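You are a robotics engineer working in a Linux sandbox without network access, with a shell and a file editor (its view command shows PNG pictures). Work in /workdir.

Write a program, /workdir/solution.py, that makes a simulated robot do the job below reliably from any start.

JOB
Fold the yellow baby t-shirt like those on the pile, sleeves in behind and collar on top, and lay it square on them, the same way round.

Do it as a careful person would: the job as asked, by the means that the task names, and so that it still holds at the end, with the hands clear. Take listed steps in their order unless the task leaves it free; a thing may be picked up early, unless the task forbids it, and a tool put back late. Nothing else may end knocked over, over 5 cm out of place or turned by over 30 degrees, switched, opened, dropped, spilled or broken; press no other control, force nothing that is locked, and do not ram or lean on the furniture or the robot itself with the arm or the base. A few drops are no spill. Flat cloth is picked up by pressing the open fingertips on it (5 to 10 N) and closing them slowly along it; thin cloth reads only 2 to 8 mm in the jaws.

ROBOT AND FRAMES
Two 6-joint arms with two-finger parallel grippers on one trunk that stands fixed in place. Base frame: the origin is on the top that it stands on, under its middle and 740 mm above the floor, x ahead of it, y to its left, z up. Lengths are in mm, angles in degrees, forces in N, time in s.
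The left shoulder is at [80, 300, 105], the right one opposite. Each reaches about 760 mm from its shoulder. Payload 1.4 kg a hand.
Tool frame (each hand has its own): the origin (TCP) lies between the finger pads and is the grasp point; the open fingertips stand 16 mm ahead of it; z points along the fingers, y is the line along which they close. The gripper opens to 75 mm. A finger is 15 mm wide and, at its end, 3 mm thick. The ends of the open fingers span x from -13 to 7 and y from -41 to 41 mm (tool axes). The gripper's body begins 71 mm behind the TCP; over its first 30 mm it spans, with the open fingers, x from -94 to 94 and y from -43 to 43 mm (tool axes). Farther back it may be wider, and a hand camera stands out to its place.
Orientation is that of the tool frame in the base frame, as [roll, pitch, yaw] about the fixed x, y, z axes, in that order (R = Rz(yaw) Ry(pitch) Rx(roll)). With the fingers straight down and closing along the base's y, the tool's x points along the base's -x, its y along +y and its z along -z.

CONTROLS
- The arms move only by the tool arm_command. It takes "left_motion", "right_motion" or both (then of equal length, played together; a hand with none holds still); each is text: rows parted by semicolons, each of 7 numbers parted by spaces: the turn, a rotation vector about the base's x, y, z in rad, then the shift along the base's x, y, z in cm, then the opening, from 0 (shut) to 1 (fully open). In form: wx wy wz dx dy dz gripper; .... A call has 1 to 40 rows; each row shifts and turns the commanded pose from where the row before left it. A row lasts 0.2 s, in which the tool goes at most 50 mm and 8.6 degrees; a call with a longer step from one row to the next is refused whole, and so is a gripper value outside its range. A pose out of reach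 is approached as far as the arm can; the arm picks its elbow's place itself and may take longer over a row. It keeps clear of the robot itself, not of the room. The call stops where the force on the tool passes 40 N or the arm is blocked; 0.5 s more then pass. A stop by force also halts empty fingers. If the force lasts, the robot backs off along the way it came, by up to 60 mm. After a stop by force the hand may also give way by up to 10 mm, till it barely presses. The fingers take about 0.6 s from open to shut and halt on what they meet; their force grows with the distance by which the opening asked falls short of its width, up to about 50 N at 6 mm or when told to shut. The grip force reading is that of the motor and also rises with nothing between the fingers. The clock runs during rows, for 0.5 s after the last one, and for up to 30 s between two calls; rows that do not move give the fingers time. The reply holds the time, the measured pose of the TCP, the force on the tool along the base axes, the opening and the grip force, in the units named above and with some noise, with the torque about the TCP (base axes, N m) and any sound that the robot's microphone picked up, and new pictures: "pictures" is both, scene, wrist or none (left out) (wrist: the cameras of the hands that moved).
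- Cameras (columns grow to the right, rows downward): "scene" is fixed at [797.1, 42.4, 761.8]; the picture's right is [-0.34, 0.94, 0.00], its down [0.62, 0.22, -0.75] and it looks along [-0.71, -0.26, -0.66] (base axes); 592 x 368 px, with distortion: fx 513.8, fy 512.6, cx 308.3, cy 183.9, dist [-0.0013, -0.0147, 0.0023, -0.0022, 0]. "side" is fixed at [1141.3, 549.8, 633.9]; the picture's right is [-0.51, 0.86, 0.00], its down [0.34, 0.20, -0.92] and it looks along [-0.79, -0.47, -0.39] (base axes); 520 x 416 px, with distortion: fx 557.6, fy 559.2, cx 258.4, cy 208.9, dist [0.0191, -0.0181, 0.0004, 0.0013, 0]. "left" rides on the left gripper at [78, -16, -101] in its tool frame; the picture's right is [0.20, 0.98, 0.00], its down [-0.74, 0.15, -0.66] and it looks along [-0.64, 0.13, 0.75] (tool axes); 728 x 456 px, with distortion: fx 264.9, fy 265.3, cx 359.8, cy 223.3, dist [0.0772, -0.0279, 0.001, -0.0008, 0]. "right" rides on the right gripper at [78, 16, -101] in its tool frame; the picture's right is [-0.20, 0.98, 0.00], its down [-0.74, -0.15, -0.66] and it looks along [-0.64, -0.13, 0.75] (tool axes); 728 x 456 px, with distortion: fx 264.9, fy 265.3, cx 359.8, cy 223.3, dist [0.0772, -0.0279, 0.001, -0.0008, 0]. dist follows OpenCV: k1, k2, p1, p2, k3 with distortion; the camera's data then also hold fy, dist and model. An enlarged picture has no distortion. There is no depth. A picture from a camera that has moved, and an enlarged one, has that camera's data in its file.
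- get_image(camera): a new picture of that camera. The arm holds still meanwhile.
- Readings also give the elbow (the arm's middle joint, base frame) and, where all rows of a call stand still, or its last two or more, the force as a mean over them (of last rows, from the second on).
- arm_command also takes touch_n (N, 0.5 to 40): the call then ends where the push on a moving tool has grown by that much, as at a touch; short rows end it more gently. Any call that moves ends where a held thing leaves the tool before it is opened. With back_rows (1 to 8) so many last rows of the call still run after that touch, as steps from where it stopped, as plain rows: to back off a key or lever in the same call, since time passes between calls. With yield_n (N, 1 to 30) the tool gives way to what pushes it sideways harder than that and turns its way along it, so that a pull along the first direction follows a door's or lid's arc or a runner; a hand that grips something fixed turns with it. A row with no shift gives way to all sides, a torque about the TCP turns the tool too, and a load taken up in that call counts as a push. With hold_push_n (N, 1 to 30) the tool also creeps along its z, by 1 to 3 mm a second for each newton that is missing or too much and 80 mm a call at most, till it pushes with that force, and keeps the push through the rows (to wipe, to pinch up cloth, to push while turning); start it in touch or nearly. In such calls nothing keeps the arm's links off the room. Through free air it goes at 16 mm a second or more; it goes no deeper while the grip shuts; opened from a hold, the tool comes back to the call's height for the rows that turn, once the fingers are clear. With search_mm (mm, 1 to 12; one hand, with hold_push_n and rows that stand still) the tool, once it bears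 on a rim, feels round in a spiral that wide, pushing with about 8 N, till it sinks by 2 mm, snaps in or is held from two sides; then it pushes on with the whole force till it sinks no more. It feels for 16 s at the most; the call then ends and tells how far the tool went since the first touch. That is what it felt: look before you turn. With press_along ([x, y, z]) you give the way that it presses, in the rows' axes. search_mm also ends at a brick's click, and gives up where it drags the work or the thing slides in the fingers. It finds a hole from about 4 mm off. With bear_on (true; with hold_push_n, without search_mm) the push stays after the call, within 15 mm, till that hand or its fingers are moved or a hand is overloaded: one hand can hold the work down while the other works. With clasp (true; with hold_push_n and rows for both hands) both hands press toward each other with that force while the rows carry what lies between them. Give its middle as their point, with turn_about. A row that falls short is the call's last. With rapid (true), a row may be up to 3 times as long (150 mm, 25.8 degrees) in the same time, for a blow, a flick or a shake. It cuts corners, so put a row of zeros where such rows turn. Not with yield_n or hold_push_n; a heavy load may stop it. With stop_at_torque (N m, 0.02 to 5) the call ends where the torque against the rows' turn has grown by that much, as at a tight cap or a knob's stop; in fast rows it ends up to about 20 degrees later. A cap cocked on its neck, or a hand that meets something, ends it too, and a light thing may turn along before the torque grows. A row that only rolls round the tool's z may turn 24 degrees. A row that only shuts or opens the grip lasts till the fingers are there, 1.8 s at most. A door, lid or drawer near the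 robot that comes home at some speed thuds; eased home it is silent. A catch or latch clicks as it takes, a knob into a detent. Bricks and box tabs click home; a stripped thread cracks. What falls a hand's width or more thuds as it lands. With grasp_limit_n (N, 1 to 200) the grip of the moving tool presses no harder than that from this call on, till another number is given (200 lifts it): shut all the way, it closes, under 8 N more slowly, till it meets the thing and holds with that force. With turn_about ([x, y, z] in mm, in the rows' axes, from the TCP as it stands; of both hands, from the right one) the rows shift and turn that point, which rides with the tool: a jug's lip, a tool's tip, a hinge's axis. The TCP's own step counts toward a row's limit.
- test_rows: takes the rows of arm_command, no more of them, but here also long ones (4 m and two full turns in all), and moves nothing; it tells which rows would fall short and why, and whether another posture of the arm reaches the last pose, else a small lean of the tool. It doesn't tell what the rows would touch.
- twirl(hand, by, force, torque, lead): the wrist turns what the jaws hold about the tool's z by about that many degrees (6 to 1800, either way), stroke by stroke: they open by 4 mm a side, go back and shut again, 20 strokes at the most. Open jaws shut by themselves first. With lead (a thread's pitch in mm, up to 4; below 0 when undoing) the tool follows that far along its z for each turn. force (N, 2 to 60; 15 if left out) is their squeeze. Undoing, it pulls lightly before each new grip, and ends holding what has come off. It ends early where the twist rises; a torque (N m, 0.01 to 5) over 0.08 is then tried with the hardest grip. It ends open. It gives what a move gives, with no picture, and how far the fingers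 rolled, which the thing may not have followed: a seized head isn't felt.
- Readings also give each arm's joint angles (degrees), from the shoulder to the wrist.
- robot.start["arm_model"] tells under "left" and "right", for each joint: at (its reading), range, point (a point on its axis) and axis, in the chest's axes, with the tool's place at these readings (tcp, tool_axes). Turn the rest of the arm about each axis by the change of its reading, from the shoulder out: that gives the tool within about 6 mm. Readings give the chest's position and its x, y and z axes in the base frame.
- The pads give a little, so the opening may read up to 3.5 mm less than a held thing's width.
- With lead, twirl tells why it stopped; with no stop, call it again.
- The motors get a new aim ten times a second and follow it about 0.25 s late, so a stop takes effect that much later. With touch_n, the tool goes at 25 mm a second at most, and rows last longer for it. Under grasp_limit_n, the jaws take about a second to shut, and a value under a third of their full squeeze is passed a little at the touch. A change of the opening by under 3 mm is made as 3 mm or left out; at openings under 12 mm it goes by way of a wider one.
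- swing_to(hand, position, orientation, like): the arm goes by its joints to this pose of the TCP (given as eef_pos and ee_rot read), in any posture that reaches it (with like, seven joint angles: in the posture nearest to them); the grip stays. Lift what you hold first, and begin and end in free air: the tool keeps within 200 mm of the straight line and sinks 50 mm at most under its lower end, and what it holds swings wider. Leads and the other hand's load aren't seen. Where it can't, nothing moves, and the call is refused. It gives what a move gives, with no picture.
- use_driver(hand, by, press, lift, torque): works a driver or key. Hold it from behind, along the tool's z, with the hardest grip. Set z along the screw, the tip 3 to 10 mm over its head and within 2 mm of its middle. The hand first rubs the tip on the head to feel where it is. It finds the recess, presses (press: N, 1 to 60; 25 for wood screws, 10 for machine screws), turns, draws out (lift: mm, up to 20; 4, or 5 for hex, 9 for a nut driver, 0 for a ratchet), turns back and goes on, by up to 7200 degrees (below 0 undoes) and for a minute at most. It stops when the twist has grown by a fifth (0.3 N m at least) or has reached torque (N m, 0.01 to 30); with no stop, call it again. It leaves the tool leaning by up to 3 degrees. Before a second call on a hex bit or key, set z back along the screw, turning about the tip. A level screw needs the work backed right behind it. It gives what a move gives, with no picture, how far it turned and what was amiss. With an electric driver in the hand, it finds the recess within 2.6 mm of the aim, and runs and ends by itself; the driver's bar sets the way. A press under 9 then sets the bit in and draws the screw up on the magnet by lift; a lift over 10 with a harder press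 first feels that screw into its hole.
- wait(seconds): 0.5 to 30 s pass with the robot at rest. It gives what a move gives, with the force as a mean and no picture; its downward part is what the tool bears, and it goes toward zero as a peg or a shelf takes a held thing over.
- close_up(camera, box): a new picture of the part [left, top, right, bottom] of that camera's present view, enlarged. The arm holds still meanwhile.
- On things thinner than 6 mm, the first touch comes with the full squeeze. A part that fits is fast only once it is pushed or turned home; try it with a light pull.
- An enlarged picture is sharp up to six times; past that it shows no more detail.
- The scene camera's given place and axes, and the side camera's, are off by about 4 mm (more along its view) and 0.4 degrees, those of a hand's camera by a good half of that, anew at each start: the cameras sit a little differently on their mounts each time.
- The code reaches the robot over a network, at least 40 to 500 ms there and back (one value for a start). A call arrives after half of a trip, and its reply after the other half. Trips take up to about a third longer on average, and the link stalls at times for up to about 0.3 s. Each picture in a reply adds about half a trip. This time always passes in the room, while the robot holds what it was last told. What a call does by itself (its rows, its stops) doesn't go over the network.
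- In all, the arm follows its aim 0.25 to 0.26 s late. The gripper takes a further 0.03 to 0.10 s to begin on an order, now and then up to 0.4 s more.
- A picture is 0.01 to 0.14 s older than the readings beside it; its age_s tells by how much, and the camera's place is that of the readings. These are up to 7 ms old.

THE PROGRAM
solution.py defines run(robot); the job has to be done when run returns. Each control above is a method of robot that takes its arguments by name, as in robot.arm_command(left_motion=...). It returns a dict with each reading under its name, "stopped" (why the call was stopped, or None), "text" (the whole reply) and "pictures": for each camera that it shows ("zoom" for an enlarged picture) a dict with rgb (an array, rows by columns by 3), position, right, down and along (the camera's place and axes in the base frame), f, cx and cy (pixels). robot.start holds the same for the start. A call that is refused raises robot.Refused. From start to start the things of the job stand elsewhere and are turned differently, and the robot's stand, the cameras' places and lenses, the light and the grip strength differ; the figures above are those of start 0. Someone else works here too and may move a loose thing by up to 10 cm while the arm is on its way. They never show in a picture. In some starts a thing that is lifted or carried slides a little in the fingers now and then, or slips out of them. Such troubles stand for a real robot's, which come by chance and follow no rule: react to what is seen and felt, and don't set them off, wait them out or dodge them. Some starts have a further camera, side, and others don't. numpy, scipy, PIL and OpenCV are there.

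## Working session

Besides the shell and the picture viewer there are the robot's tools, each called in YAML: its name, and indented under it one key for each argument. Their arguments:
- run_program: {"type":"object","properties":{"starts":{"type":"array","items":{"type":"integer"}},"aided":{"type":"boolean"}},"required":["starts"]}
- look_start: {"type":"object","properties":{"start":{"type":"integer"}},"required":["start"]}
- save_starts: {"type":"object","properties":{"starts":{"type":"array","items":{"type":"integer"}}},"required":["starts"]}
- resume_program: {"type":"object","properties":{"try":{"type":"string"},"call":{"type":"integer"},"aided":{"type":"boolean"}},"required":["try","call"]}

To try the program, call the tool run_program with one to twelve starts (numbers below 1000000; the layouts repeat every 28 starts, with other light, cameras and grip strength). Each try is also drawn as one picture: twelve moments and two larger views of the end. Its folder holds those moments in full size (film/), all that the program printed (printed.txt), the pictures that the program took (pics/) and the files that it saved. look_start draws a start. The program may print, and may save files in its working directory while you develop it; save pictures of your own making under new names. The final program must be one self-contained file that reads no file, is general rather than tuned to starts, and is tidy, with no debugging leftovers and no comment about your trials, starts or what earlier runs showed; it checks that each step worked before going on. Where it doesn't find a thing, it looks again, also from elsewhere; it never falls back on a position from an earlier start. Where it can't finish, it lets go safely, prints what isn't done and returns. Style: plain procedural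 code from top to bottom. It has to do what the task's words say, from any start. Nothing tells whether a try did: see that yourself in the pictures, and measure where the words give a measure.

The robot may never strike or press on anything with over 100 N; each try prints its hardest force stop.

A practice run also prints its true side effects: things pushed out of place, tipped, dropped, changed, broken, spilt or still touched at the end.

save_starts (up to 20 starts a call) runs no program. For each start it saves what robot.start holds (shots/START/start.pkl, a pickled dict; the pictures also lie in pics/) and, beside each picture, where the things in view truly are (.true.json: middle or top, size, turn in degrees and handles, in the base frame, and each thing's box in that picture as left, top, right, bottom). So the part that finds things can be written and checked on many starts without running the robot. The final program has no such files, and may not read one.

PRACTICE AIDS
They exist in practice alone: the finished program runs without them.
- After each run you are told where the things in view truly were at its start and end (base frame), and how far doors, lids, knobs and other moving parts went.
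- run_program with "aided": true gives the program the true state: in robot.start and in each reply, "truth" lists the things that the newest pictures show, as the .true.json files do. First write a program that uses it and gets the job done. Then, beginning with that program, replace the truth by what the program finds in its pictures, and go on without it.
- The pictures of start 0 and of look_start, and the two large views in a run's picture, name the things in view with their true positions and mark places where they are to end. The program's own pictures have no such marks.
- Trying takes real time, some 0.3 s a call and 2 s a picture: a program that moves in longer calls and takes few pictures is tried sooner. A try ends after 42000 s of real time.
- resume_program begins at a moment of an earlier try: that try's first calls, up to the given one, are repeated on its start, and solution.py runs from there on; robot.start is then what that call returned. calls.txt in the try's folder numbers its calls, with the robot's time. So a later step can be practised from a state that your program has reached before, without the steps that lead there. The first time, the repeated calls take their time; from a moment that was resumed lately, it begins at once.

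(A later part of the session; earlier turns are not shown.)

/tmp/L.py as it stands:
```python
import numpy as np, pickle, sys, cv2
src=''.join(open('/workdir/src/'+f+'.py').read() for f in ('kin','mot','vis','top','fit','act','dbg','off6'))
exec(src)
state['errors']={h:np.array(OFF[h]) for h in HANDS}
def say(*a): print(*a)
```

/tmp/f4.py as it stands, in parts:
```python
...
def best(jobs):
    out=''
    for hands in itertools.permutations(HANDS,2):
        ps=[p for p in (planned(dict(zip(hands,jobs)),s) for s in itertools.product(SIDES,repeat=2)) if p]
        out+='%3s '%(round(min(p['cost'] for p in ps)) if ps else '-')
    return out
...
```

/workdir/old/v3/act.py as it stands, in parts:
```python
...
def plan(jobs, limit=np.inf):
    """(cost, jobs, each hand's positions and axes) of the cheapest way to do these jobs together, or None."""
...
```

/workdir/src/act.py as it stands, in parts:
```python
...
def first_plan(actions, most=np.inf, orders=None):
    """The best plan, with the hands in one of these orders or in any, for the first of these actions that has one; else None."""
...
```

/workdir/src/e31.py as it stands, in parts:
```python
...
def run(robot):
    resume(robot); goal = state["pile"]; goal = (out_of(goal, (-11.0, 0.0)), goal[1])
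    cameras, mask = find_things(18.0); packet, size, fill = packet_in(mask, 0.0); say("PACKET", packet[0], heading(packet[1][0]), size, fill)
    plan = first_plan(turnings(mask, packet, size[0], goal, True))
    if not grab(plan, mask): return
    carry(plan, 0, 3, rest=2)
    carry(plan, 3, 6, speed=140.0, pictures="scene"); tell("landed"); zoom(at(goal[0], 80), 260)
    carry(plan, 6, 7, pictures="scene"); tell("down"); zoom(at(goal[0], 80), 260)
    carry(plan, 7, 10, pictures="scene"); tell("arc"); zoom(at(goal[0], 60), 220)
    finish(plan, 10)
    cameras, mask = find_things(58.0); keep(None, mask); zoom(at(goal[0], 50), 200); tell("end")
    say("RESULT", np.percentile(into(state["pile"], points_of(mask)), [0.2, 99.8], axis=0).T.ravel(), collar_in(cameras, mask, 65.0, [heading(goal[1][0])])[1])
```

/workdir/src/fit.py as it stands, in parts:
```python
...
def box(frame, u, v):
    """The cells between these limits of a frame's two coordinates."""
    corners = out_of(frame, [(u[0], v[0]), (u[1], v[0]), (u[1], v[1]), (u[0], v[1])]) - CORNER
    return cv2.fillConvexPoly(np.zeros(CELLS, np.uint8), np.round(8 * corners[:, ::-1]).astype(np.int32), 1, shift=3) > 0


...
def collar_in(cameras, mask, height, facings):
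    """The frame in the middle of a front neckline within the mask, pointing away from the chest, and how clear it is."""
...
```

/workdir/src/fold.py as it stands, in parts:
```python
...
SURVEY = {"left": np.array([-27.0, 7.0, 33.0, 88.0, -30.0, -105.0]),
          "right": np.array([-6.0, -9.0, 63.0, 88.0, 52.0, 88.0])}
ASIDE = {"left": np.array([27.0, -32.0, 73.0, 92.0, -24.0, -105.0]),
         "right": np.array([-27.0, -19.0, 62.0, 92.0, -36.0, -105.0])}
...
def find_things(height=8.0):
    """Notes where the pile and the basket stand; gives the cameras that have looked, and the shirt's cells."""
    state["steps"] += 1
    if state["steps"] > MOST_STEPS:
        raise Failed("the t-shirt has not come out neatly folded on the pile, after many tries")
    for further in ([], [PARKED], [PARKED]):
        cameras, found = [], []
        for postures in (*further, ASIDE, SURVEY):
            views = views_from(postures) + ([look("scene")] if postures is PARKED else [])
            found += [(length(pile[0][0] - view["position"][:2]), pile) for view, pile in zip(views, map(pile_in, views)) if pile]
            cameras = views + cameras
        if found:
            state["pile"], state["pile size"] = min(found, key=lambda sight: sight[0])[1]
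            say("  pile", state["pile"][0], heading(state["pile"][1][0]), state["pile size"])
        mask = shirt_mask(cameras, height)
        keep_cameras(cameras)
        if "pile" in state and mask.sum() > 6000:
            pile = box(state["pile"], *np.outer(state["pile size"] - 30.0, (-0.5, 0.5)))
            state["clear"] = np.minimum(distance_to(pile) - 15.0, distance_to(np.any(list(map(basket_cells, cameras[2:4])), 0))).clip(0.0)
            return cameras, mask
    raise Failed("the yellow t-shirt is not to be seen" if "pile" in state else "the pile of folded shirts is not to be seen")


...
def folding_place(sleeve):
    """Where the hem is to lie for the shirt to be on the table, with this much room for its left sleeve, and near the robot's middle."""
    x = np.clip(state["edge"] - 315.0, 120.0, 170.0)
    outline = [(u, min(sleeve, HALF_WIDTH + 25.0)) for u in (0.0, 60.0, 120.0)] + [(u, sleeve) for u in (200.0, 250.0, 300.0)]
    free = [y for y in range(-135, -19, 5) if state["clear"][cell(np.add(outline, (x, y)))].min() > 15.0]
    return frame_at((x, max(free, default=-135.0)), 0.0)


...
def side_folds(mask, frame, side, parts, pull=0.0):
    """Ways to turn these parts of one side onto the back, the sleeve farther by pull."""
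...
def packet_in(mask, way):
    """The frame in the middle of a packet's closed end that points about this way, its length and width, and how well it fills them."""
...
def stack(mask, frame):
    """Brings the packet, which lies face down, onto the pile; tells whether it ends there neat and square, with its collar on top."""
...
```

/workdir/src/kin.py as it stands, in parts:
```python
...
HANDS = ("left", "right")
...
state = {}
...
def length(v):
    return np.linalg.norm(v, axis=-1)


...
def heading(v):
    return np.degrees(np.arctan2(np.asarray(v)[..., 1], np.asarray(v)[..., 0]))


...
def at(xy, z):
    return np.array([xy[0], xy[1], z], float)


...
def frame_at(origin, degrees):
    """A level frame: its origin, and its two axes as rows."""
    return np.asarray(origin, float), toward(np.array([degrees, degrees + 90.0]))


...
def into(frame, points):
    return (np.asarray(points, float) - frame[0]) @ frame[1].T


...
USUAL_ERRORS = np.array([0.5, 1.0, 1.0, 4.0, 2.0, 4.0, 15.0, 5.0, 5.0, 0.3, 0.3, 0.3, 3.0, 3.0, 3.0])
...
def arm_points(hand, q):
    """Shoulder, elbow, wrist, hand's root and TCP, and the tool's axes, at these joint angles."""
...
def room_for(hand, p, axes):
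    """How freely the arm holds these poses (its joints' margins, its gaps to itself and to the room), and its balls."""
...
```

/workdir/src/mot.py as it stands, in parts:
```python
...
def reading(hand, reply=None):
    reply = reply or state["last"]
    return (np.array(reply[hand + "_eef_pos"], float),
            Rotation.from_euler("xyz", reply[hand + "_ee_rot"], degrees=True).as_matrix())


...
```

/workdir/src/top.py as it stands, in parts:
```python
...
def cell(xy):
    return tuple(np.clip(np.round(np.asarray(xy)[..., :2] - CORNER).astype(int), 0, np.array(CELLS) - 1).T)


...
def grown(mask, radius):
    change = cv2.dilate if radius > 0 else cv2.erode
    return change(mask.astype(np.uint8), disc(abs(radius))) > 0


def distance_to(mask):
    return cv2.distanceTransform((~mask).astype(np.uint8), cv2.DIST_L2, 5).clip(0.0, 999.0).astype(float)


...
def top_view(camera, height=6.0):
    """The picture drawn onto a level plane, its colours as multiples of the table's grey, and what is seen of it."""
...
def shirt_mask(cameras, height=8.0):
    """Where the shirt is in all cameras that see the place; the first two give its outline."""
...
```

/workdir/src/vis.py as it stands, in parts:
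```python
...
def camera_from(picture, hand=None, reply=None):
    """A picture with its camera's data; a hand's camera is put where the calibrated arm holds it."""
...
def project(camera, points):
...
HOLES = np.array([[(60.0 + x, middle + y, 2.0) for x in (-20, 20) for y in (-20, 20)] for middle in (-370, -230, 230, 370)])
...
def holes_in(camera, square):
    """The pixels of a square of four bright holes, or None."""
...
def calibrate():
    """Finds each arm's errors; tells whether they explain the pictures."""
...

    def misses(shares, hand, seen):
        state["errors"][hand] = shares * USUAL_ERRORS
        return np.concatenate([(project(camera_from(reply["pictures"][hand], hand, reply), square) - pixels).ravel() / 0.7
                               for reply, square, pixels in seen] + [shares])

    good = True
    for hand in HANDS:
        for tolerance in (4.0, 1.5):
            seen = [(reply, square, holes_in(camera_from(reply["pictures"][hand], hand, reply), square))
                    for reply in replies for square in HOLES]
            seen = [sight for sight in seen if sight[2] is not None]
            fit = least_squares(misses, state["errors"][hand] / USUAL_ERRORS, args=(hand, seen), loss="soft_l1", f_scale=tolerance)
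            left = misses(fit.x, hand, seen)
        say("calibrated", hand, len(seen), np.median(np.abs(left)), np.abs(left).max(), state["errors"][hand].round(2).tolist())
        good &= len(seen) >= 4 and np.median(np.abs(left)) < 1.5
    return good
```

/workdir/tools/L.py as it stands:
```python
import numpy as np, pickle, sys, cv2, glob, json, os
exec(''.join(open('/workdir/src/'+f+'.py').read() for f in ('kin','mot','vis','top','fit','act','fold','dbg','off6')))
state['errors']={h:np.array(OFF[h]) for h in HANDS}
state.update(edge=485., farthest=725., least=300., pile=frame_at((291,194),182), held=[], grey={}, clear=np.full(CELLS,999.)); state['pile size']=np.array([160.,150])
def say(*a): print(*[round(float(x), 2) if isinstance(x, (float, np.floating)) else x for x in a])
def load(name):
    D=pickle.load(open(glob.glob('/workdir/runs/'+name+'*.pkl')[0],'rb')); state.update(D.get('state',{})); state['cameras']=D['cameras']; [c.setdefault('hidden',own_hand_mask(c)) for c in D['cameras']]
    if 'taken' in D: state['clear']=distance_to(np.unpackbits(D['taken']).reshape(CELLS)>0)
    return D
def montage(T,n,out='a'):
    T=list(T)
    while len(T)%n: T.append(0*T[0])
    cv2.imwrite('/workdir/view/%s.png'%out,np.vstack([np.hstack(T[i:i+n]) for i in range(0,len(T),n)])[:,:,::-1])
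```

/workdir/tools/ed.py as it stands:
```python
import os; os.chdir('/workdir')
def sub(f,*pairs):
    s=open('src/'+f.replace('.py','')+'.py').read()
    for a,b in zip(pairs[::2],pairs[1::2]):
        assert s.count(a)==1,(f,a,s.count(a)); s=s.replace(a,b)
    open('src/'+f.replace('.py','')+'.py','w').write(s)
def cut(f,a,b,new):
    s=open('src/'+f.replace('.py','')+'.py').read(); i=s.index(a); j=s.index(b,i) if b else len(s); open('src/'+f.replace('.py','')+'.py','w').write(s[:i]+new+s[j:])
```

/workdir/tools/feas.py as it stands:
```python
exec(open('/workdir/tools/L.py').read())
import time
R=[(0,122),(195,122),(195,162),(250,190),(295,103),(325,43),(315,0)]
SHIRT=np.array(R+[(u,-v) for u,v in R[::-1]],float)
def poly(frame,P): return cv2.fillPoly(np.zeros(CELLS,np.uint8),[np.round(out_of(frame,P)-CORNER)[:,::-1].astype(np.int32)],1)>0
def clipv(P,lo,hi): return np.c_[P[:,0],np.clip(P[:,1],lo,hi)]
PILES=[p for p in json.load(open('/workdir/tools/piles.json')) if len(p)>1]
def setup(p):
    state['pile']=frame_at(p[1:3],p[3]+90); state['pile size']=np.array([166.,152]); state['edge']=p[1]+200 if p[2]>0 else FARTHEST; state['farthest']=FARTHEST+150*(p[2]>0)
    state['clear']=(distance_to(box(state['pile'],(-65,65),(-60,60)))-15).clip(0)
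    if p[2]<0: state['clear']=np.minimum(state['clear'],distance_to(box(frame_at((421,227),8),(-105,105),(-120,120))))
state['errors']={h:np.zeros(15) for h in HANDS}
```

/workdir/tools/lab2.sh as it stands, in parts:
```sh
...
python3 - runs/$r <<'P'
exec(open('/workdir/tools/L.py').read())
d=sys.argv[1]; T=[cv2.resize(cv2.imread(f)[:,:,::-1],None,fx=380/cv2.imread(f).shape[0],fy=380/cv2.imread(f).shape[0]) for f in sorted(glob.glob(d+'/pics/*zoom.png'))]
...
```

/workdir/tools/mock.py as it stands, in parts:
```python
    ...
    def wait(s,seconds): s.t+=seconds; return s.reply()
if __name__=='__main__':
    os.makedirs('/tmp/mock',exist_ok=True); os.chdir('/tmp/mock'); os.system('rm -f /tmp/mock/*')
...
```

```bash
cd /workdir && cat > tools/recal.py <<'E'
# replays the calibration of runs from their saved pictures
exec(open('/workdir/tools/L.py').read())
import multiprocessing as mp
S=pickle.load(open('/workdir/shots/0/start.pkl','rb'))
def reply_of(d,n):
    r=dict(pictures={})
    for h in HANDS:
        j=json.load(open('%s/pics/%03d_%s.json'%(d,n,h))); j['rgb']=cv2.imread('%s/pics/%03d_%s.png'%(d,n,h))[:,:,::-1].copy()
        p0,R0=reading(h,S); c0=S['pictures'][h]; A0=camera_from(c0)['axes']; A=camera_from(j)['axes']
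        T=A.T@A0; r[h+'_eef_pos']=np.array(j['position'])-T@(c0['position']-p0); r[h+'_ee_rot']=Rotation.from_matrix(T@R0).as_euler('xyz',degrees=True); r[h+'_width']=0.0; r['pictures'][h]=j
    return r
def numbers(d): return sorted(int(os.path.basename(f)[:-9]) for f in glob.glob(d+'/pics/*_left.png'))
def job(d):
    global views_from, say
    N=iter(numbers(d)[1:]); out=[]
    def views_from(g): state['last']=reply_of(d,next(N))
    say=lambda *a: out.append(' '.join(str(round(x,2) if isinstance(x,float) else x) for x in a)[11:150])
    state['errors']={h:np.zeros(15) for h in HANDS}
    ok=calibrate(); return d[14:],ok,out
if __name__=='__main__':
    for d,ok,out in mp.Pool(2).map(job,sorted(sum((glob.glob('/workdir/runs/'+a) for a in sys.argv[1:]),[]))):
        for o in out: print(d,ok,o)
E
python3 - <<'E'
exec(open('/workdir/tools/ed.py').read())
cut('vis','    def misses(shares, hand, seen):','','''    def misses(shares, hand, seen):
        state["errors"][hand] = shares * USUAL_ERRORS
        return np.reshape([project(camera_from(reply["pictures"][hand], hand, reply), square) - pixels for reply, square, pixels in seen], (-1, 8))

    def softened(shares, hand, seen, tolerance):
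        off = misses(shares, hand, seen)
        return np.r_[(off / 0.7 / (1.0 + (length(off)[:, None] / tolerance) ** 2) ** 0.4).ravel(), shares]

    good = True
    for hand in HANDS:
        shares = 0.0 * USUAL_ERRORS
        for tolerance in (40.0, 12.0, 5.0):
            seen = [(reply, square, holes_in(camera_from(reply["pictures"][hand], hand, reply), square))
                    for reply in replies for square in HOLES]
            seen = [sight for sight in seen if sight[2] is not None]
            shares = least_squares(softened, shares, args=(hand, seen, tolerance)).x
        off = length(misses(shares, hand, seen))
        say("calibrated", hand, np.sort(off), state["errors"][hand].round(1).tolist())
        good &= (off < 7.0).sum() >= max(4, 0.6 * len(seen))
    return good
''')
E
time python3 tools/recal.py '061*' '059*'
```

```text
059_start1 True left [1. 1. 1. 1. 1. 1. 1. 2. 2. 2. 3. 3. 3.] [-0.1, 0.2, 0.7, 2.8, 1.0, 0.8, 15.3, -1.2, -5.4, 0.1, -0.1, -0.0, -0.1, 1.9, -4.9]
059_start1 True right [0. 1. 1. 1. 1. 1. 1. 1. 1. 1. 1. 2.] [0.4, 0.1, 0.5, -0.6, -1.5, -2.0, 0.0, 3.0, -3.7, -0.1, -0.2, 0.0, -2.1, -1.6, -4.9]
059_start11 True left [0. 1. 1. 1. 1. 1. 1. 2. 2. 2. 3. 3. 3.] [0.0, 0.6, 0.4, 2.4, -0.3, -1.6, 12.5, 2.2, -6.6, 0.2, -0.0, 0.0, 0.1, -1.8, -4.0]
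059_start11 True right [1. 1. 1. 1. 1. 1. 1. 1. 1. 2. 2. 2. 3.] [0.1, 0.8, 0.2, 1.8, -0.3, 0.5, 9.2, -1.4, -5.2, 0.0, -0.1, 0.0, -0.9, -0.1, -5.9]
059_start12 True left [1. 1. 1. 1. 1. 1. 2. 2. 5.] [0.1, 0.6, 1.1, -3.9, -0.7, 0.2, -10.7, 3.2, 0.5, -0.1, -0.2, 0.0, 2.5, -1.1, -3.7]
059_start12 True right [0. 0. 1. 1. 1. 1. 1. 1. 1. 1. 2. 2.] [0.2, 0.3, -0.1, 1.9, -0.7, -0.5, 7.5, 0.6, -6.3, -0.2, -0.0, -0.0, 1.3, 1.2, -5.9]
059_start14 True left [0. 0. 0. 1. 1. 1.] [-0.2, -0.2, 0.4, -4.7, 0.6, -0.0, -17.7, 2.3, -0.7, -0.1, 0.1, 0.0, 0.6, -1.0, -4.6]
059_start14 True right [1. 1. 1. 1. 1. 2. 2. 2. 2.] [-0.4, 1.5, 0.8, -5.9, 0.8, 5.1, -20.4, -4.4, 4.2, -0.1, -0.5, 0.0, 5.0, 0.5, -4.2]
059_start2 True left [0. 0. 1. 1. 1. 1. 1. 1. 1. 1. 1. 1. 2.] [0.7, 0.7, 0.3, -1.5, -2.3, -1.9, -3.8, 3.9, -0.6, -0.1, -0.0, -0.0, 6.0, 0.0, -9.0]
059_start2 True right [1. 1. 1. 1. 1. 1. 1. 1. 1. 1. 2. 2.] [-0.6, 1.3, 0.2, -0.3, 2.2, 1.9, 0.8, -4.7, -3.5, 0.1, -0.4, 0.0, 1.6, -1.2, -6.0]
059_start22 True left [0. 1. 1. 1. 1. 1. 1. 1. 1. 1. 2. 2. 3.] [-0.5, 0.1, -0.0, 2.6, 1.8, -0.8, 10.7, -0.1, -5.3, 0.0, 0.0, 0.0, 2.8, -1.7, -3.1]
059_start22 True right [0. 1. 1. 1. 1. 1. 1. 1. 1. 1. 2. 3.] [0.1, 0.7, 0.3, -1.1, -0.6, -0.8, -2.5, 0.9, -1.6, -0.3, -0.1, -0.0, 4.8, 0.9, -6.3]
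059_start26 True left [1. 1. 1. 1. 1. 2. 2. 2. 2. 3. 3. 4. 4.] [0.0, 0.4, 0.4, 5.0, 0.9, -2.5, 22.1, -0.5, -7.0, 0.1, -0.0, -0.1, -1.4, 2.1, -3.4]
059_start26 True right [1. 1. 1. 1. 1. 1. 1. 1. 1. 2. 2. 3. 4.] [0.3, -0.1, 0.5, 2.7, -1.4, -0.4, 13.5, 2.0, -4.9, -0.3, 0.1, 0.0, 4.3, -0.8, -5.7]
059_start3 True left [0. 0. 0. 1. 1. 1. 1. 1. 1. 1. 2. 2. 3.] [-0.2, 0.2, 0.4, 0.5, 1.2, -0.5, 4.4, -0.9, -3.4, 0.0, -0.0, -0.0, 2.2, -0.2, -4.3]
059_start3 True right [1. 1. 1. 1. 1. 1. 1. 1. 1. 1. 1.] [-0.1, 0.5, 0.7, -3.0, -0.2, -3.4, -9.0, 2.6, -0.1, 0.1, -0.2, -0.0, -4.1, -0.5, -2.6]
059_start4 True left [0. 1. 1. 1. 1. 1. 1. 1. 1. 1. 2. 2.] [-0.1, 0.2, 0.3, 0.8, 1.2, 1.5, 4.2, -2.3, -3.8, -0.0, -0.1, -0.0, 0.5, 2.5, -3.2]
059_start4 True right [0. 1. 1. 1. 1. 1. 2. 2. 2. 2. 2. 3. 4.] [-0.1, 0.4, 0.5, 3.6, 0.7, 0.6, 16.8, -1.6, -5.7, -0.1, -0.2, -0.0, -1.4, 0.5, -4.7]
059_start5 True left [0. 1. 1. 1. 1. 1. 1. 1.] [0.1, 0.4, 1.1, -3.1, -0.1, 2.9, -6.8, -0.6, 0.1, 0.1, 0.1, 0.0, -5.2, 0.4, 0.1]
059_start5 True right [0. 1. 1. 1. 1. 1. 1. 1. 1. 1. 2. 2.] [-0.2, 0.6, 0.5, -1.1, 0.4, -2.5, -0.9, 1.0, -2.5, -0.0, -0.4, -0.0, -1.1, 1.1, -3.7]
059_start7 True left [0. 1. 1. 1. 1. 1. 1. 1.] [-0.3, 0.4, 0.1, -1.8, -0.3, -5.1, -6.6, 4.0, -2.3, 0.3, 0.0, 0.0, 2.7, -3.9, -7.5]
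059_start7 True right [0. 0. 1. 1. 1. 1. 1. 1. 1. 1. 2. 2.] [0.2, 0.2, 0.4, 1.0, -1.3, -5.1, 5.9, 3.7, -1.3, -0.2, 0.0, -0.0, 1.5, -0.6, -8.2]
059_start9 True left [0. 1. 1. 1. 1. 1. 1. 1. 2. 2.] [-0.1, 0.5, 0.3, -2.0, -0.1, -0.6, -5.7, 3.2, 0.7, -0.1, -0.2, -0.0, -3.3, 2.6, 2.3]
059_start9 True right [0. 1. 1. 1. 1. 1. 1. 2. 2. 2.] [0.1, 0.9, 1.0, -4.6, -0.5, 0.5, -14.3, -0.3, 4.0, -0.0, 0.2, 0.0, 3.3, -0.1, -3.9]
061_start28 True left [0. 1. 1. 1. 1. 1. 1. 1. 1. 1. 2. 3.] [0.1, 0.3, 0.4, -2.6, -0.7, 2.0, -7.9, -0.8, -1.0, -0.1, -0.1, 0.0, -1.2, -0.4, -3.1]
061_start28 True right [1. 1. 1. 1. 1. 1. 1. 1. 1. 2. 3. 3. 4.] [0.4, 0.6, 0.6, 4.2, -0.6, 2.0, 20.3, -4.0, -6.2, -0.1, 0.2, 0.0, -0.2, 0.1, -6.2]
061_start29 True left [1. 1. 1. 1. 1. 1. 1. 1. 1. 2. 2. 2. 3.] [-0.2, 0.2, 0.6, 2.8, 1.2, 0.8, 14.6, -0.5, -6.3, 0.0, -0.1, -0.0, -2.0, 1.2, -5.3]
061_start29 True right [0. 0. 1. 1. 1. 1. 1. 1. 1. 1. 1. 1.] [0.3, 0.1, 0.8, -0.9, -1.4, -1.9, 0.2, 3.2, -1.8, -0.1, -0.1, -0.0, -3.2, 0.7, -3.7]
061_start32 True left [0. 0. 0. 1. 1. 1. 1. 1. 1. 1. 2. 3.] [-0.1, 0.1, 0.1, 0.8, 1.3, 1.4, 4.4, -2.8, -4.9, 0.3, -0.2, -0.0, -1.3, 1.0, -0.6]
061_start32 True right [1. 1. 1. 1. 1. 1. 1. 2. 2. 2. 3. 3. 4.] [-0.2, 0.6, 0.3, 3.6, 0.7, 1.1, 17.1, -2.1, -6.8, -0.2, -0.2, -0.0, 3.6, 2.0, -6.3]
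061_start33 True left [1. 1. 1. 1. 1. 1. 1. 1. 2.] [0.3, 0.8, 0.6, -2.8, -0.2, 3.4, -6.7, -0.9, 0.2, -0.1, 0.3, -0.0, 0.4, 1.4, -1.7]
061_start33 True right [1. 1. 1. 1. 1. 1. 1. 1. 1. 1. 1. 2.] [-0.1, 0.6, 0.5, -1.1, 0.4, -2.3, -0.4, 1.1, -1.8, -0.1, -0.1, -0.1, 1.4, 2.6, -8.2]
061_start35 True left [0. 0. 0. 0. 1.] [0.2, -0.2, -0.0, -1.0, -0.3, -4.1, -6.0, 0.7, -0.7, 0.1, -0.1, 0.0, -1.8, -2.3, -1.7]
061_start35 True right [0. 0. 0. 1. 1. 1. 1. 1. 1. 1. 1. 2.] [0.2, 0.1, 0.3, 1.1, -1.4, -4.8, 6.1, 3.7, -2.6, -0.1, 0.1, 0.0, 0.8, -1.7, -3.7]
061_start37 True left [0. 0. 0. 1. 1. 1. 1. 1. 1. 1. 2.] [0.0, 0.1, 0.8, -2.4, 0.0, -0.6, -6.1, 1.4, -0.7, 0.2, -0.4, -0.0, 2.8, 1.7, -4.8]
061_start37 True right [1. 1. 1. 1. 1. 1. 1. 1. 1. 2.] [0.2, 0.9, 1.1, -5.0, -0.6, 0.6, -14.8, -0.7, 2.0, -0.1, -0.1, 0.0, 3.2, -0.5, -8.8]
061_start39 True left [0. 0. 1. 1. 1. 1. 1. 1. 1. 2. 2. 3. 3.] [0.0, 0.5, 0.9, 2.1, -0.3, -1.3, 13.5, 2.3, -5.0, 0.1, -0.2, -0.1, 0.2, 2.6, -3.2]
061_start39 True right [0. 1. 1. 1. 1. 1. 1. 1. 1. 1. 2. 2.] [0.0, 0.6, 0.6, 1.5, -0.3, 0.5, 9.4, -1.5, -4.7, -0.2, -0.0, -0.0, -0.6, 0.6, -4.7]
061_start42 True left [0. 0. 0. 0.] [0.0, -0.4, -0.2, -3.5, 0.7, 0.1, -15.9, -1.1, -0.7, -0.0, -0.1, 0.0, -0.6, -1.9, -1.1]
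061_start42 True right [1. 1. 1. 1. 2. 2. 2. 2. 2.] [-0.5, 1.5, 0.4, -5.5, 0.8, 4.8, -21.0, -4.2, 3.1, -0.4, -0.3, 0.1, 1.0, -1.0, -4.3]
061_start46 True left [1. 1. 1. 1. 1. 1. 1. 1. 2. 2. 3.] [-0.2, 0.7, 1.2, -2.2, 0.4, -4.9, -1.8, 2.9, -2.0, 0.2, -0.4, -0.0, 2.4, -0.1, -4.5]
061_start46 True right [0. 0. 0. 0. 1. 1. 1. 1. 2. 3.] [0.7, 0.2, 0.5, -2.5, -3.2, -2.0, -7.5, 4.9, 0.6, 0.1, 0.1, 0.0, -2.8, -1.9, -3.5]
061_start47 True left [1. 1. 1. 1. 1. 1. 2. 2. 3.] [-0.7, 0.5, 0.5, 3.1, 3.0, 2.3, 16.4, -4.5, -5.0, 0.2, 0.0, -0.0, 0.5, 1.1, -5.1]
061_start47 True right [1. 1. 1. 1. 1. 1. 1. 1. 1. 1. 1. 3.] [0.3, 0.3, 0.3, 0.1, -0.7, 2.1, 2.5, -0.6, -3.5, 0.0, -0.1, -0.0, -2.7, 1.7, -5.4]
061_start50 True left [0. 1. 1. 1. 1. 1. 1. 2. 2. 2. 2. 2. 4.] [-0.6, -0.1, 0.1, 2.6, 1.8, -0.5, 11.2, -0.8, -5.4, 0.0, 0.1, -0.0, -2.2, 1.6, 1.0]
061_start50 True right [0. 1. 1. 1. 1. 1. 1. 1. 1. 1. 1.] [0.2, 0.9, 0.1, -1.0, -0.6, -0.9, -2.3, 1.0, -2.3, 0.0, 0.1, 0.0, 1.9, -1.2, -6.6]
061_start54 True left [1. 1. 1. 1. 1. 1. 1. 1. 2. 2. 2. 2. 3.] [-0.1, 0.6, 0.3, 5.0, 1.0, -2.4, 22.7, 0.3, -8.1, 0.2, -0.1, -0.0, -0.7, 1.6, -4.1]
061_start54 True right [1. 1. 1. 1. 1. 1. 1. 2. 2. 2. 2. 2. 5.] [0.3, -0.3, 0.4, 2.9, -1.4, -0.3, 13.4, 2.6, -5.9, -0.4, 0.1, -0.0, 1.9, 0.6, -7.6]
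real	0m39.165s
user	1m8.605s
sys	0m5.250s
```

```bash
cd /workdir && cat > /tmp/c.py <<'E'
__name__='x'
exec(open('/workdir/tools/recal.py').read())
T=[]
for d in ('061_start42','061_start35'):
    d='/workdir/runs/'+d; job(d); row=[]
    for n in numbers(d)[1:11]:
        r=reply_of(d,n); c=camera_from(r['pictures']['left'],'left',r)
        for sq in HOLES:
            uv=project(c,sq)
            if (uv>0).all() and (uv<[728,456]).all():
                corner=sq.mean(0)-[85,85,0]; px=project(c, corner + np.stack(np.indices((171, 171, 1)), -1)[:, :, 0]).astype(np.float32)
                im=np.clip(cv2.remap(c['rgb'],px,None,cv2.INTER_LINEAR)*2.0,0,255).astype(np.uint8); cv2.putText(im,str(n)+' '+str(holes_in(c,sq) is not None),(3,14),0,0.5,(255,0,0),1); row.append(im)
    T+=row+[0*row[0]]*(16-len(row))
montage(T,8)
E
python3 /tmp/c.py
```

```text
(no output)
```

View /workdir/view/a.png

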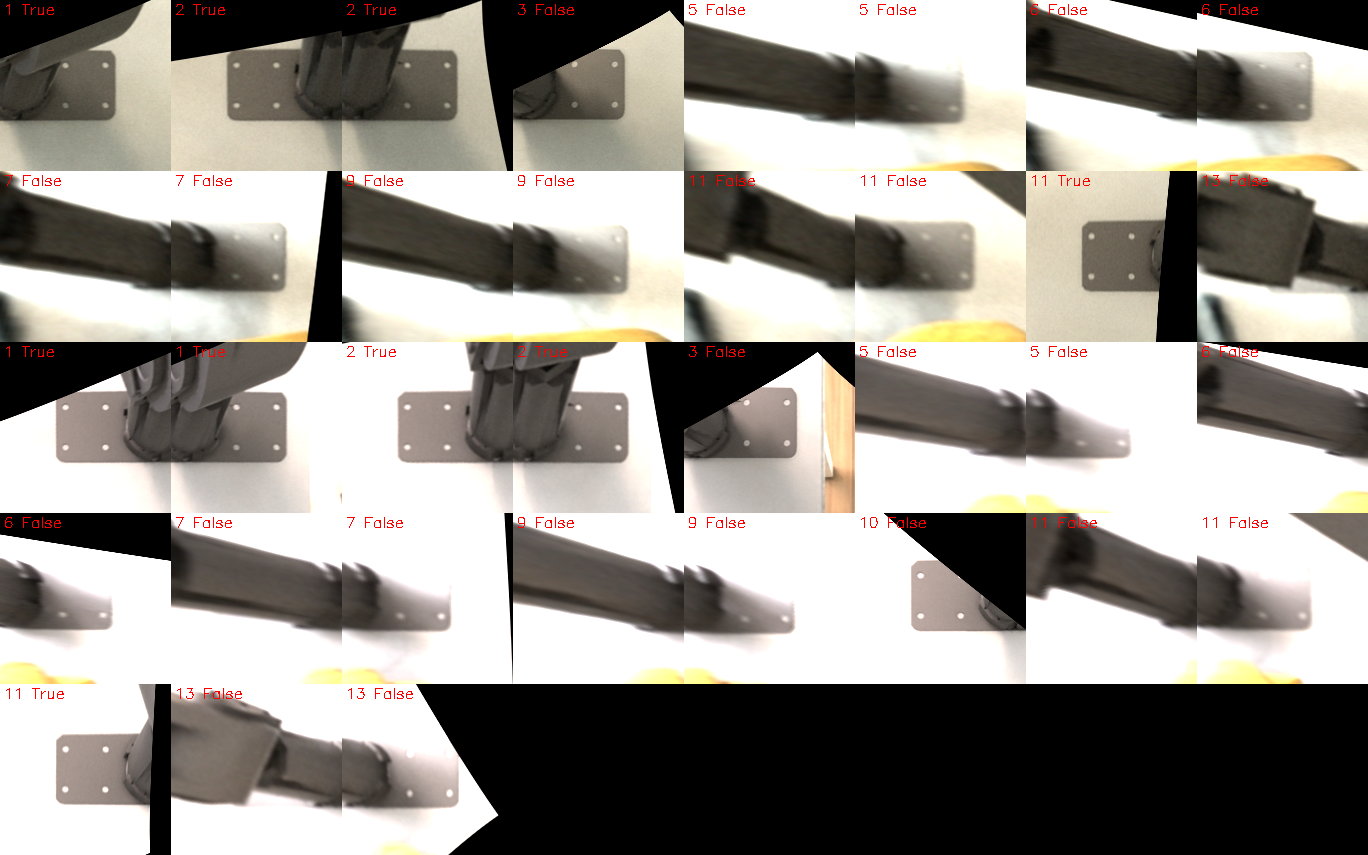

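```bash
cd /workdir && sed -i 's/>= max(4, 0.6 \* len(seen))/>= max(3, 0.6 * len(seen))/' src/vis.py && cat > /tmp/f.py <<'E'
exec(open('/workdir/tools/feas.py').read())
S=pickle.load(open('/workdir/shots/0/start.pkl','rb'))
print([p for p in PILES if p[2]<0])
def cam_at(h,q):
    pts,ax=arm_points(h,np.array(q,float)); p0,R0=reading(h,S); c=camera_from(S['pictures'][h]); T=ax@R0.T
    c.update(position=pts[-1]+T@(c['position']-p0),axes=c['axes']@T.T,hand=h,tool=(pts[-1],ax),opening=0.0); return c
def margin(h,q,piles):
    global joints
    joints=lambda hand: np.array(q,float) if hand==h else ASIDE[hand]
    c=cam_at(h,q); c['grey']=np.ones(3); seen=top_view(c,28.)[1]; d=distance_to(~seen)
    return [int(d[box(frame_at(p[1:3],p[3]),(-80,80),(-85,85))].min()) for p in piles],c['position'],c['axes'][2]*100,seen
W=[p for p in PILES if p[2]<0]
if __name__=='__main__':
  T=[]
  for q in (ASIDE['right'],[-40,-19,62,92,-30,-105],[-45,-19,62,92,-24,-105],[-50,-22,60,92,-20,-100],[-45,-22,60,92,-24,-90],[-55,-22,60,92,-12,-90]):
    m=margin('right',q,W); print(q,m[:3]); im=np.dstack([m[3]*200]*3).astype(np.uint8)
    for p in W: b=box(frame_at(p[1:3],p[3]),(-80,80),(-85,85)); im[b&~grown(b,-3)]=(255,0,0)
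    im[cell([300,0])[0]]=0; im[:,cell([0,0])[1]]=(0,255,0); T.append(im[::-2,::-2])
  print(margin('left',ASIDE['left'],[p for p in PILES if p[2]>0])[:3])
  montage(T,3)
E
python3 /tmp/f.py
cat > /tmp/g.py <<'E'
exec(open('/workdir/tools/L.py').read())
D=load('061_start54/top17'); mask=shirt_mask(D['cameras'],9.0)
for fr in (frame_at((161,-127),4),frame_at((164,-127),4.2)):
  for parts in (['body','sleeve'],['sleeve']):
    state.pop('why',0); plan=first_plan(side_folds(mask,fr,1.0,parts)); print(parts,plan and plan['cost'])
    if not plan: print(state['why'][:6])
print([j['spot'] for j in D['plan']['jobs'].values()],[state['clear'][cell(j['spot'])] for j in D['plan']['jobs'].values()], state['pile'])
print(folding_place(184+35.),folding_place(200.))
E
python3 /tmp/g.py
```

```text
[[7, 125, -557, -89], [14, 186, -504, -82], [19, 139, -537, -86]]
[ -27.  -19.   62.   92.  -36. -105.] ([0, 18, 0], array([ 138., -494.,  510.]), array([ 64., -23., -73.]))
[-40, -19, 62, 92, -30, -105] ([6, 25, 7], array([  99., -514.,  500.]), array([ 63., -28., -72.]))
[-45, -19, 62, 92, -24, -105] ([2, 26, 2], array([  88., -523.,  489.]), array([ 67., -25., -70.]))
[-50, -22, 60, 92, -20, -100] ([0, 0, 0], array([  53., -505.,  491.]), array([ 74., -33., -59.]))
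[-45, -22, 60, 92, -24, -90] ([0, 0, 0], array([  56., -491.,  481.]), array([ 77., -38., -51.]))
[-55, -22, 60, 92, -12, -90] ([0, 0, 0], array([  40., -502.,  463.]), array([ 82., -35., -46.]))
([0, 23, 40, 51, 29, 17, 10, 15, 40, 22, 41, 0, 24, 17, 46, 0, 0, 27, 63, 24, 50, 16, 38, 52], array([245., 250., 493.]), array([ 32.,  42., -85.]))
['body', 'sleeve'] 143.46064724332072
['sleeve'] None
[(['left'], (1.0,), 24, array([ 6.,  6.,  4.,  6.,  8., 12., 18., 12.,  5.,  5.,  5.,  5.,  5.,  5.]), array([5, 5, 9, 5, 5, 5, 5, 6, 6, 3, 3, 3, 6, 6])), (['left'], (-1.0,), 17, array([23., 16.,  4., 11., 17., 27., 22., 12.,  5.,  5.,  5.,  5.,  5.,  5.]), array([3, 9, 9, 9, 9, 9, 3, 6, 6, 6, 3, 9, 6, 6])), (['right'], (1.0,), 13, array([ 5.,  8.,  4., 10.,  9.,  8.,  6.,  5.,  5.,  5.,  5.,  5.,  5.,  5.]), array([3, 6, 9, 5, 5, 5, 5, 5, 5, 5, 5, 5, 5, 5])), (['right'], (-1.0,), 10, array([ 5.,  6.,  4., 11., 16., 21., 29., 35., 35., 27., 27., 29., 35., 30.]), array([6, 6, 9, 9, 6, 6, 3, 3, 9, 9, 9, 9, 9, 3])), (['left'], (1.0,), 31, array([ 6.,  6.,  4.,  6.,  8., 11., 18., 14.,  5.,  5.,  6.,  5.,  5.,  5.]), array([5, 5, 9, 5, 5, 5, 5, 6, 6, 6, 6, 6, 6, 6])), (['left'], (-1.0,), 18, array([21., 16.,  4., 11., 17., 27., 22., 12.,  5.,  5.,  5.,  5.,  5.,  5.]), array([3, 9, 9, 9, 9, 9, 3, 6, 6, 6, 3, 3, 6, 6]))]
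['body', 'sleeve'] 55.76256113777904
['sleeve'] 17.61079428370382
[array([188., -18.]), array([403.,  47.])] [np.float64(127.89459228515625), np.float64(44.0)] (array([332., 165.]), array([[-1., -0.],
       [ 0., -1.]]))
(array([ 170., -135.]), array([[1., 0.],
       [0., 1.]])) (array([ 170., -130.]), array([[1., 0.],
       [0., 1.]]))
```

View /workdir/view/a.png

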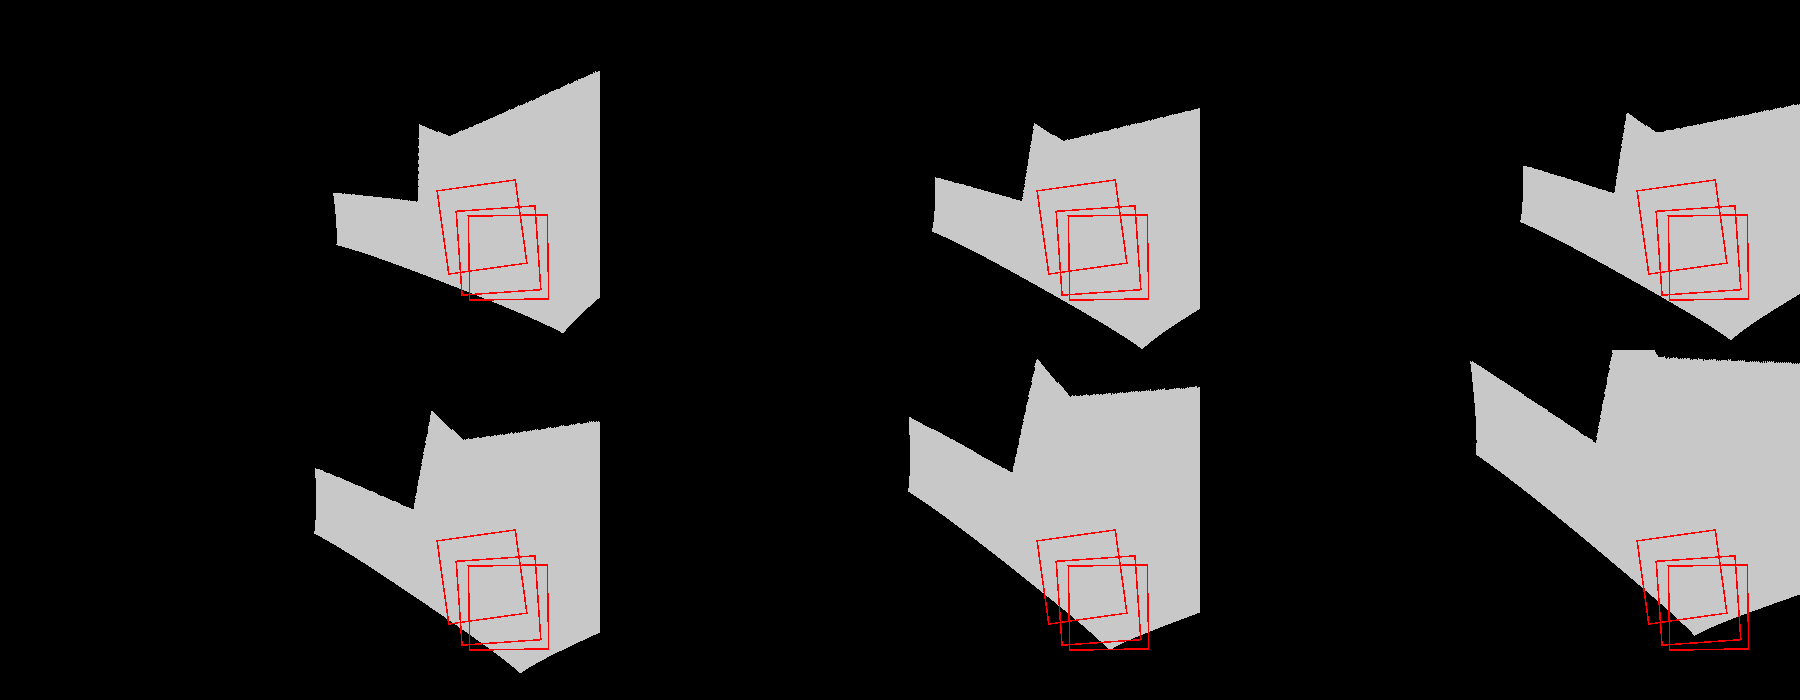

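```bash
cd /workdir && grep -h 'pile \[' runs/*start23/log.txt runs/*start51/log.txt 2>/dev/null | head -2; cat > /tmp/f2.py <<'E'
__name__='x'
exec(open('/tmp/f.py').read())
rng=np.random.default_rng(0); state['farthest']=575
def score(h,q,piles,mid):
    pts,ax=arm_points(h,np.array(q,float)); r=room_for(h,pts[-1],ax)[0].min()
    if r<7 or pts[-1,2]<250: return -999,None
    m,pos,al,_=margin(h,q,piles); return min(m)+0.2*np.mean(m)-0.15*length(pos[:2]-mid)-0.1*max(pos[2]-480,0)-0.25*np.abs(q-SURVEY[h])[[0,4,5]].max(),(m,pos,al)
for h,piles,mid in (('right',W,(150,-530)),):
  for st in range(2):
    q=ASIDE[h].copy() if st else np.array([-50,-19,62,90,20,60.]); best=score(h,q,piles,mid)
    for i in range(500):
        n=(q+rng.normal(0,12 if i<250 else 4,6)*[1,.5,.5,.3,1,1.5]).round(); s=score(h,n,piles,mid)
        if s[0]>best[0]: q,best=n,s
    print(q,best)
E
python3 /tmp/f2.py; python3 - <<'E'
exec(open('/workdir/tools/L.py').read())
for n in ('064_start1/top02','065_start1/top02','057_start1/top0*end','051_start9/top0*end','061_start46/top20'):
    D=load(n); m=shirt_mask(D['cameras'],58.); p,s,f=packet_in(m,180); c=collar_in(D['cameras'],m,65,[heading(p[1][0])]); print(n,s,round(f,2),round(heading(p[1][0])-heading(state['pile'][1][0])),into(p,c[0][0]),round(c[1],2))
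E
```

```text
[[7, 125, -557, -89], [14, 186, -504, -82], [19, 139, -537, -86]]
[-76.  -3.  56.  81. -15.  19.] (np.float64(-18.204581119304986), ([0, 0, 0], array([ 153., -526.,  336.]), array([-30., -95.,  -4.])))
[-76.  -8.  55.  73. -13.  18.] (np.float64(-18.19314467893538), ([0, 0, 0], array([ 154., -528.,  368.]), array([-26., -95.,  16.])))
064_start1/top02 [188. 167.] 0.89 7 [189.   6.] 1.05
065_start1/top02 [183. 172.] 0.89 8 [177.   6.] 1.13
057_start1/top0*end [166. 167.] 0.95 1 [183.  11.] 0.88
051_start9/top0*end [180. 169.] 0.92 -356 [184.   3.] 0.98
061_start46/top20 [171. 173.] 0.88 -1 [184.  -6.] 0.72
```

```bash
cd /workdir && cat > /tmp/f2.py <<'E'
__name__='x'
exec(open('/tmp/f.py').read())
rng=np.random.default_rng(0); state['farthest']=575
def score(h,q,piles,mid):
    pts,ax=arm_points(h,np.array(q,float)); r=room_for(h,pts[-1],ax)[0].min()
    if r<7 or pts[-1,2]<250: return -999,None
    m,pos,al,_=margin(h,q,piles); return min(min(m),50)+0.2*np.mean(m)-0.1*length(pos[:2]-mid)-0.1*max(pos[2]-480,0)-0.1*np.abs(q-SURVEY[h])[[0,4,5]].max()-100*(min(m)==0),(m,pos,al)
h,piles,mid='right',W,(150,-530)
C=[]
while len(C)<120:
    q=rng.uniform([-100,-30,30,60,-70,-105],[0,30,100,92,70,105]).round(); c=cam_at(h,q); uv=project(c,at(mid,28))
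    if length(c['position'][:2]-mid)<170 and c['position'][2]>380 and 100<uv[0]<630 and 70<uv[1]<250: C.append((score(h,q,piles,mid),q))
for best,q in sorted(C,key=lambda c:-c[0][0])[:4]:
    for i in range(200):
        n=(q+rng.normal(0,8 if i<100 else 3,6)*[1,.5,.5,.3,1,1.5]).round(); s=score(h,n,piles,mid)
        if s[0]>best[0]: q,best=n,s
    print(q,best)
E
python3 /tmp/f2.py
```

```text
[[7, 125, -557, -89], [14, 186, -504, -82], [19, 139, -537, -86]]
[-69. -23.  74.  92.  24.  63.] (np.float64(37.66548542907249), ([50, 52, 67], array([ 232., -377.,  412.]), array([  0., -76., -65.])))
[-74. -19.  72.  88.  23.  71.] (np.float64(30.258807837832403), ([41, 41, 61], array([ 239., -428.,  422.]), array([-11., -72., -68.])))
[ -40.  -18.   72.   90.  -27. -107.] (np.float64(21.628826495031547), ([36, 36, 39], array([ 128., -537.,  452.]), array([ 55., -15., -82.])))
[-92. -19.  82.  86.  40.  55.] (np.float64(9.155016859066853), ([27, 21, 41], array([ 181., -444.,  393.]), array([ -0., -72., -69.])))
```

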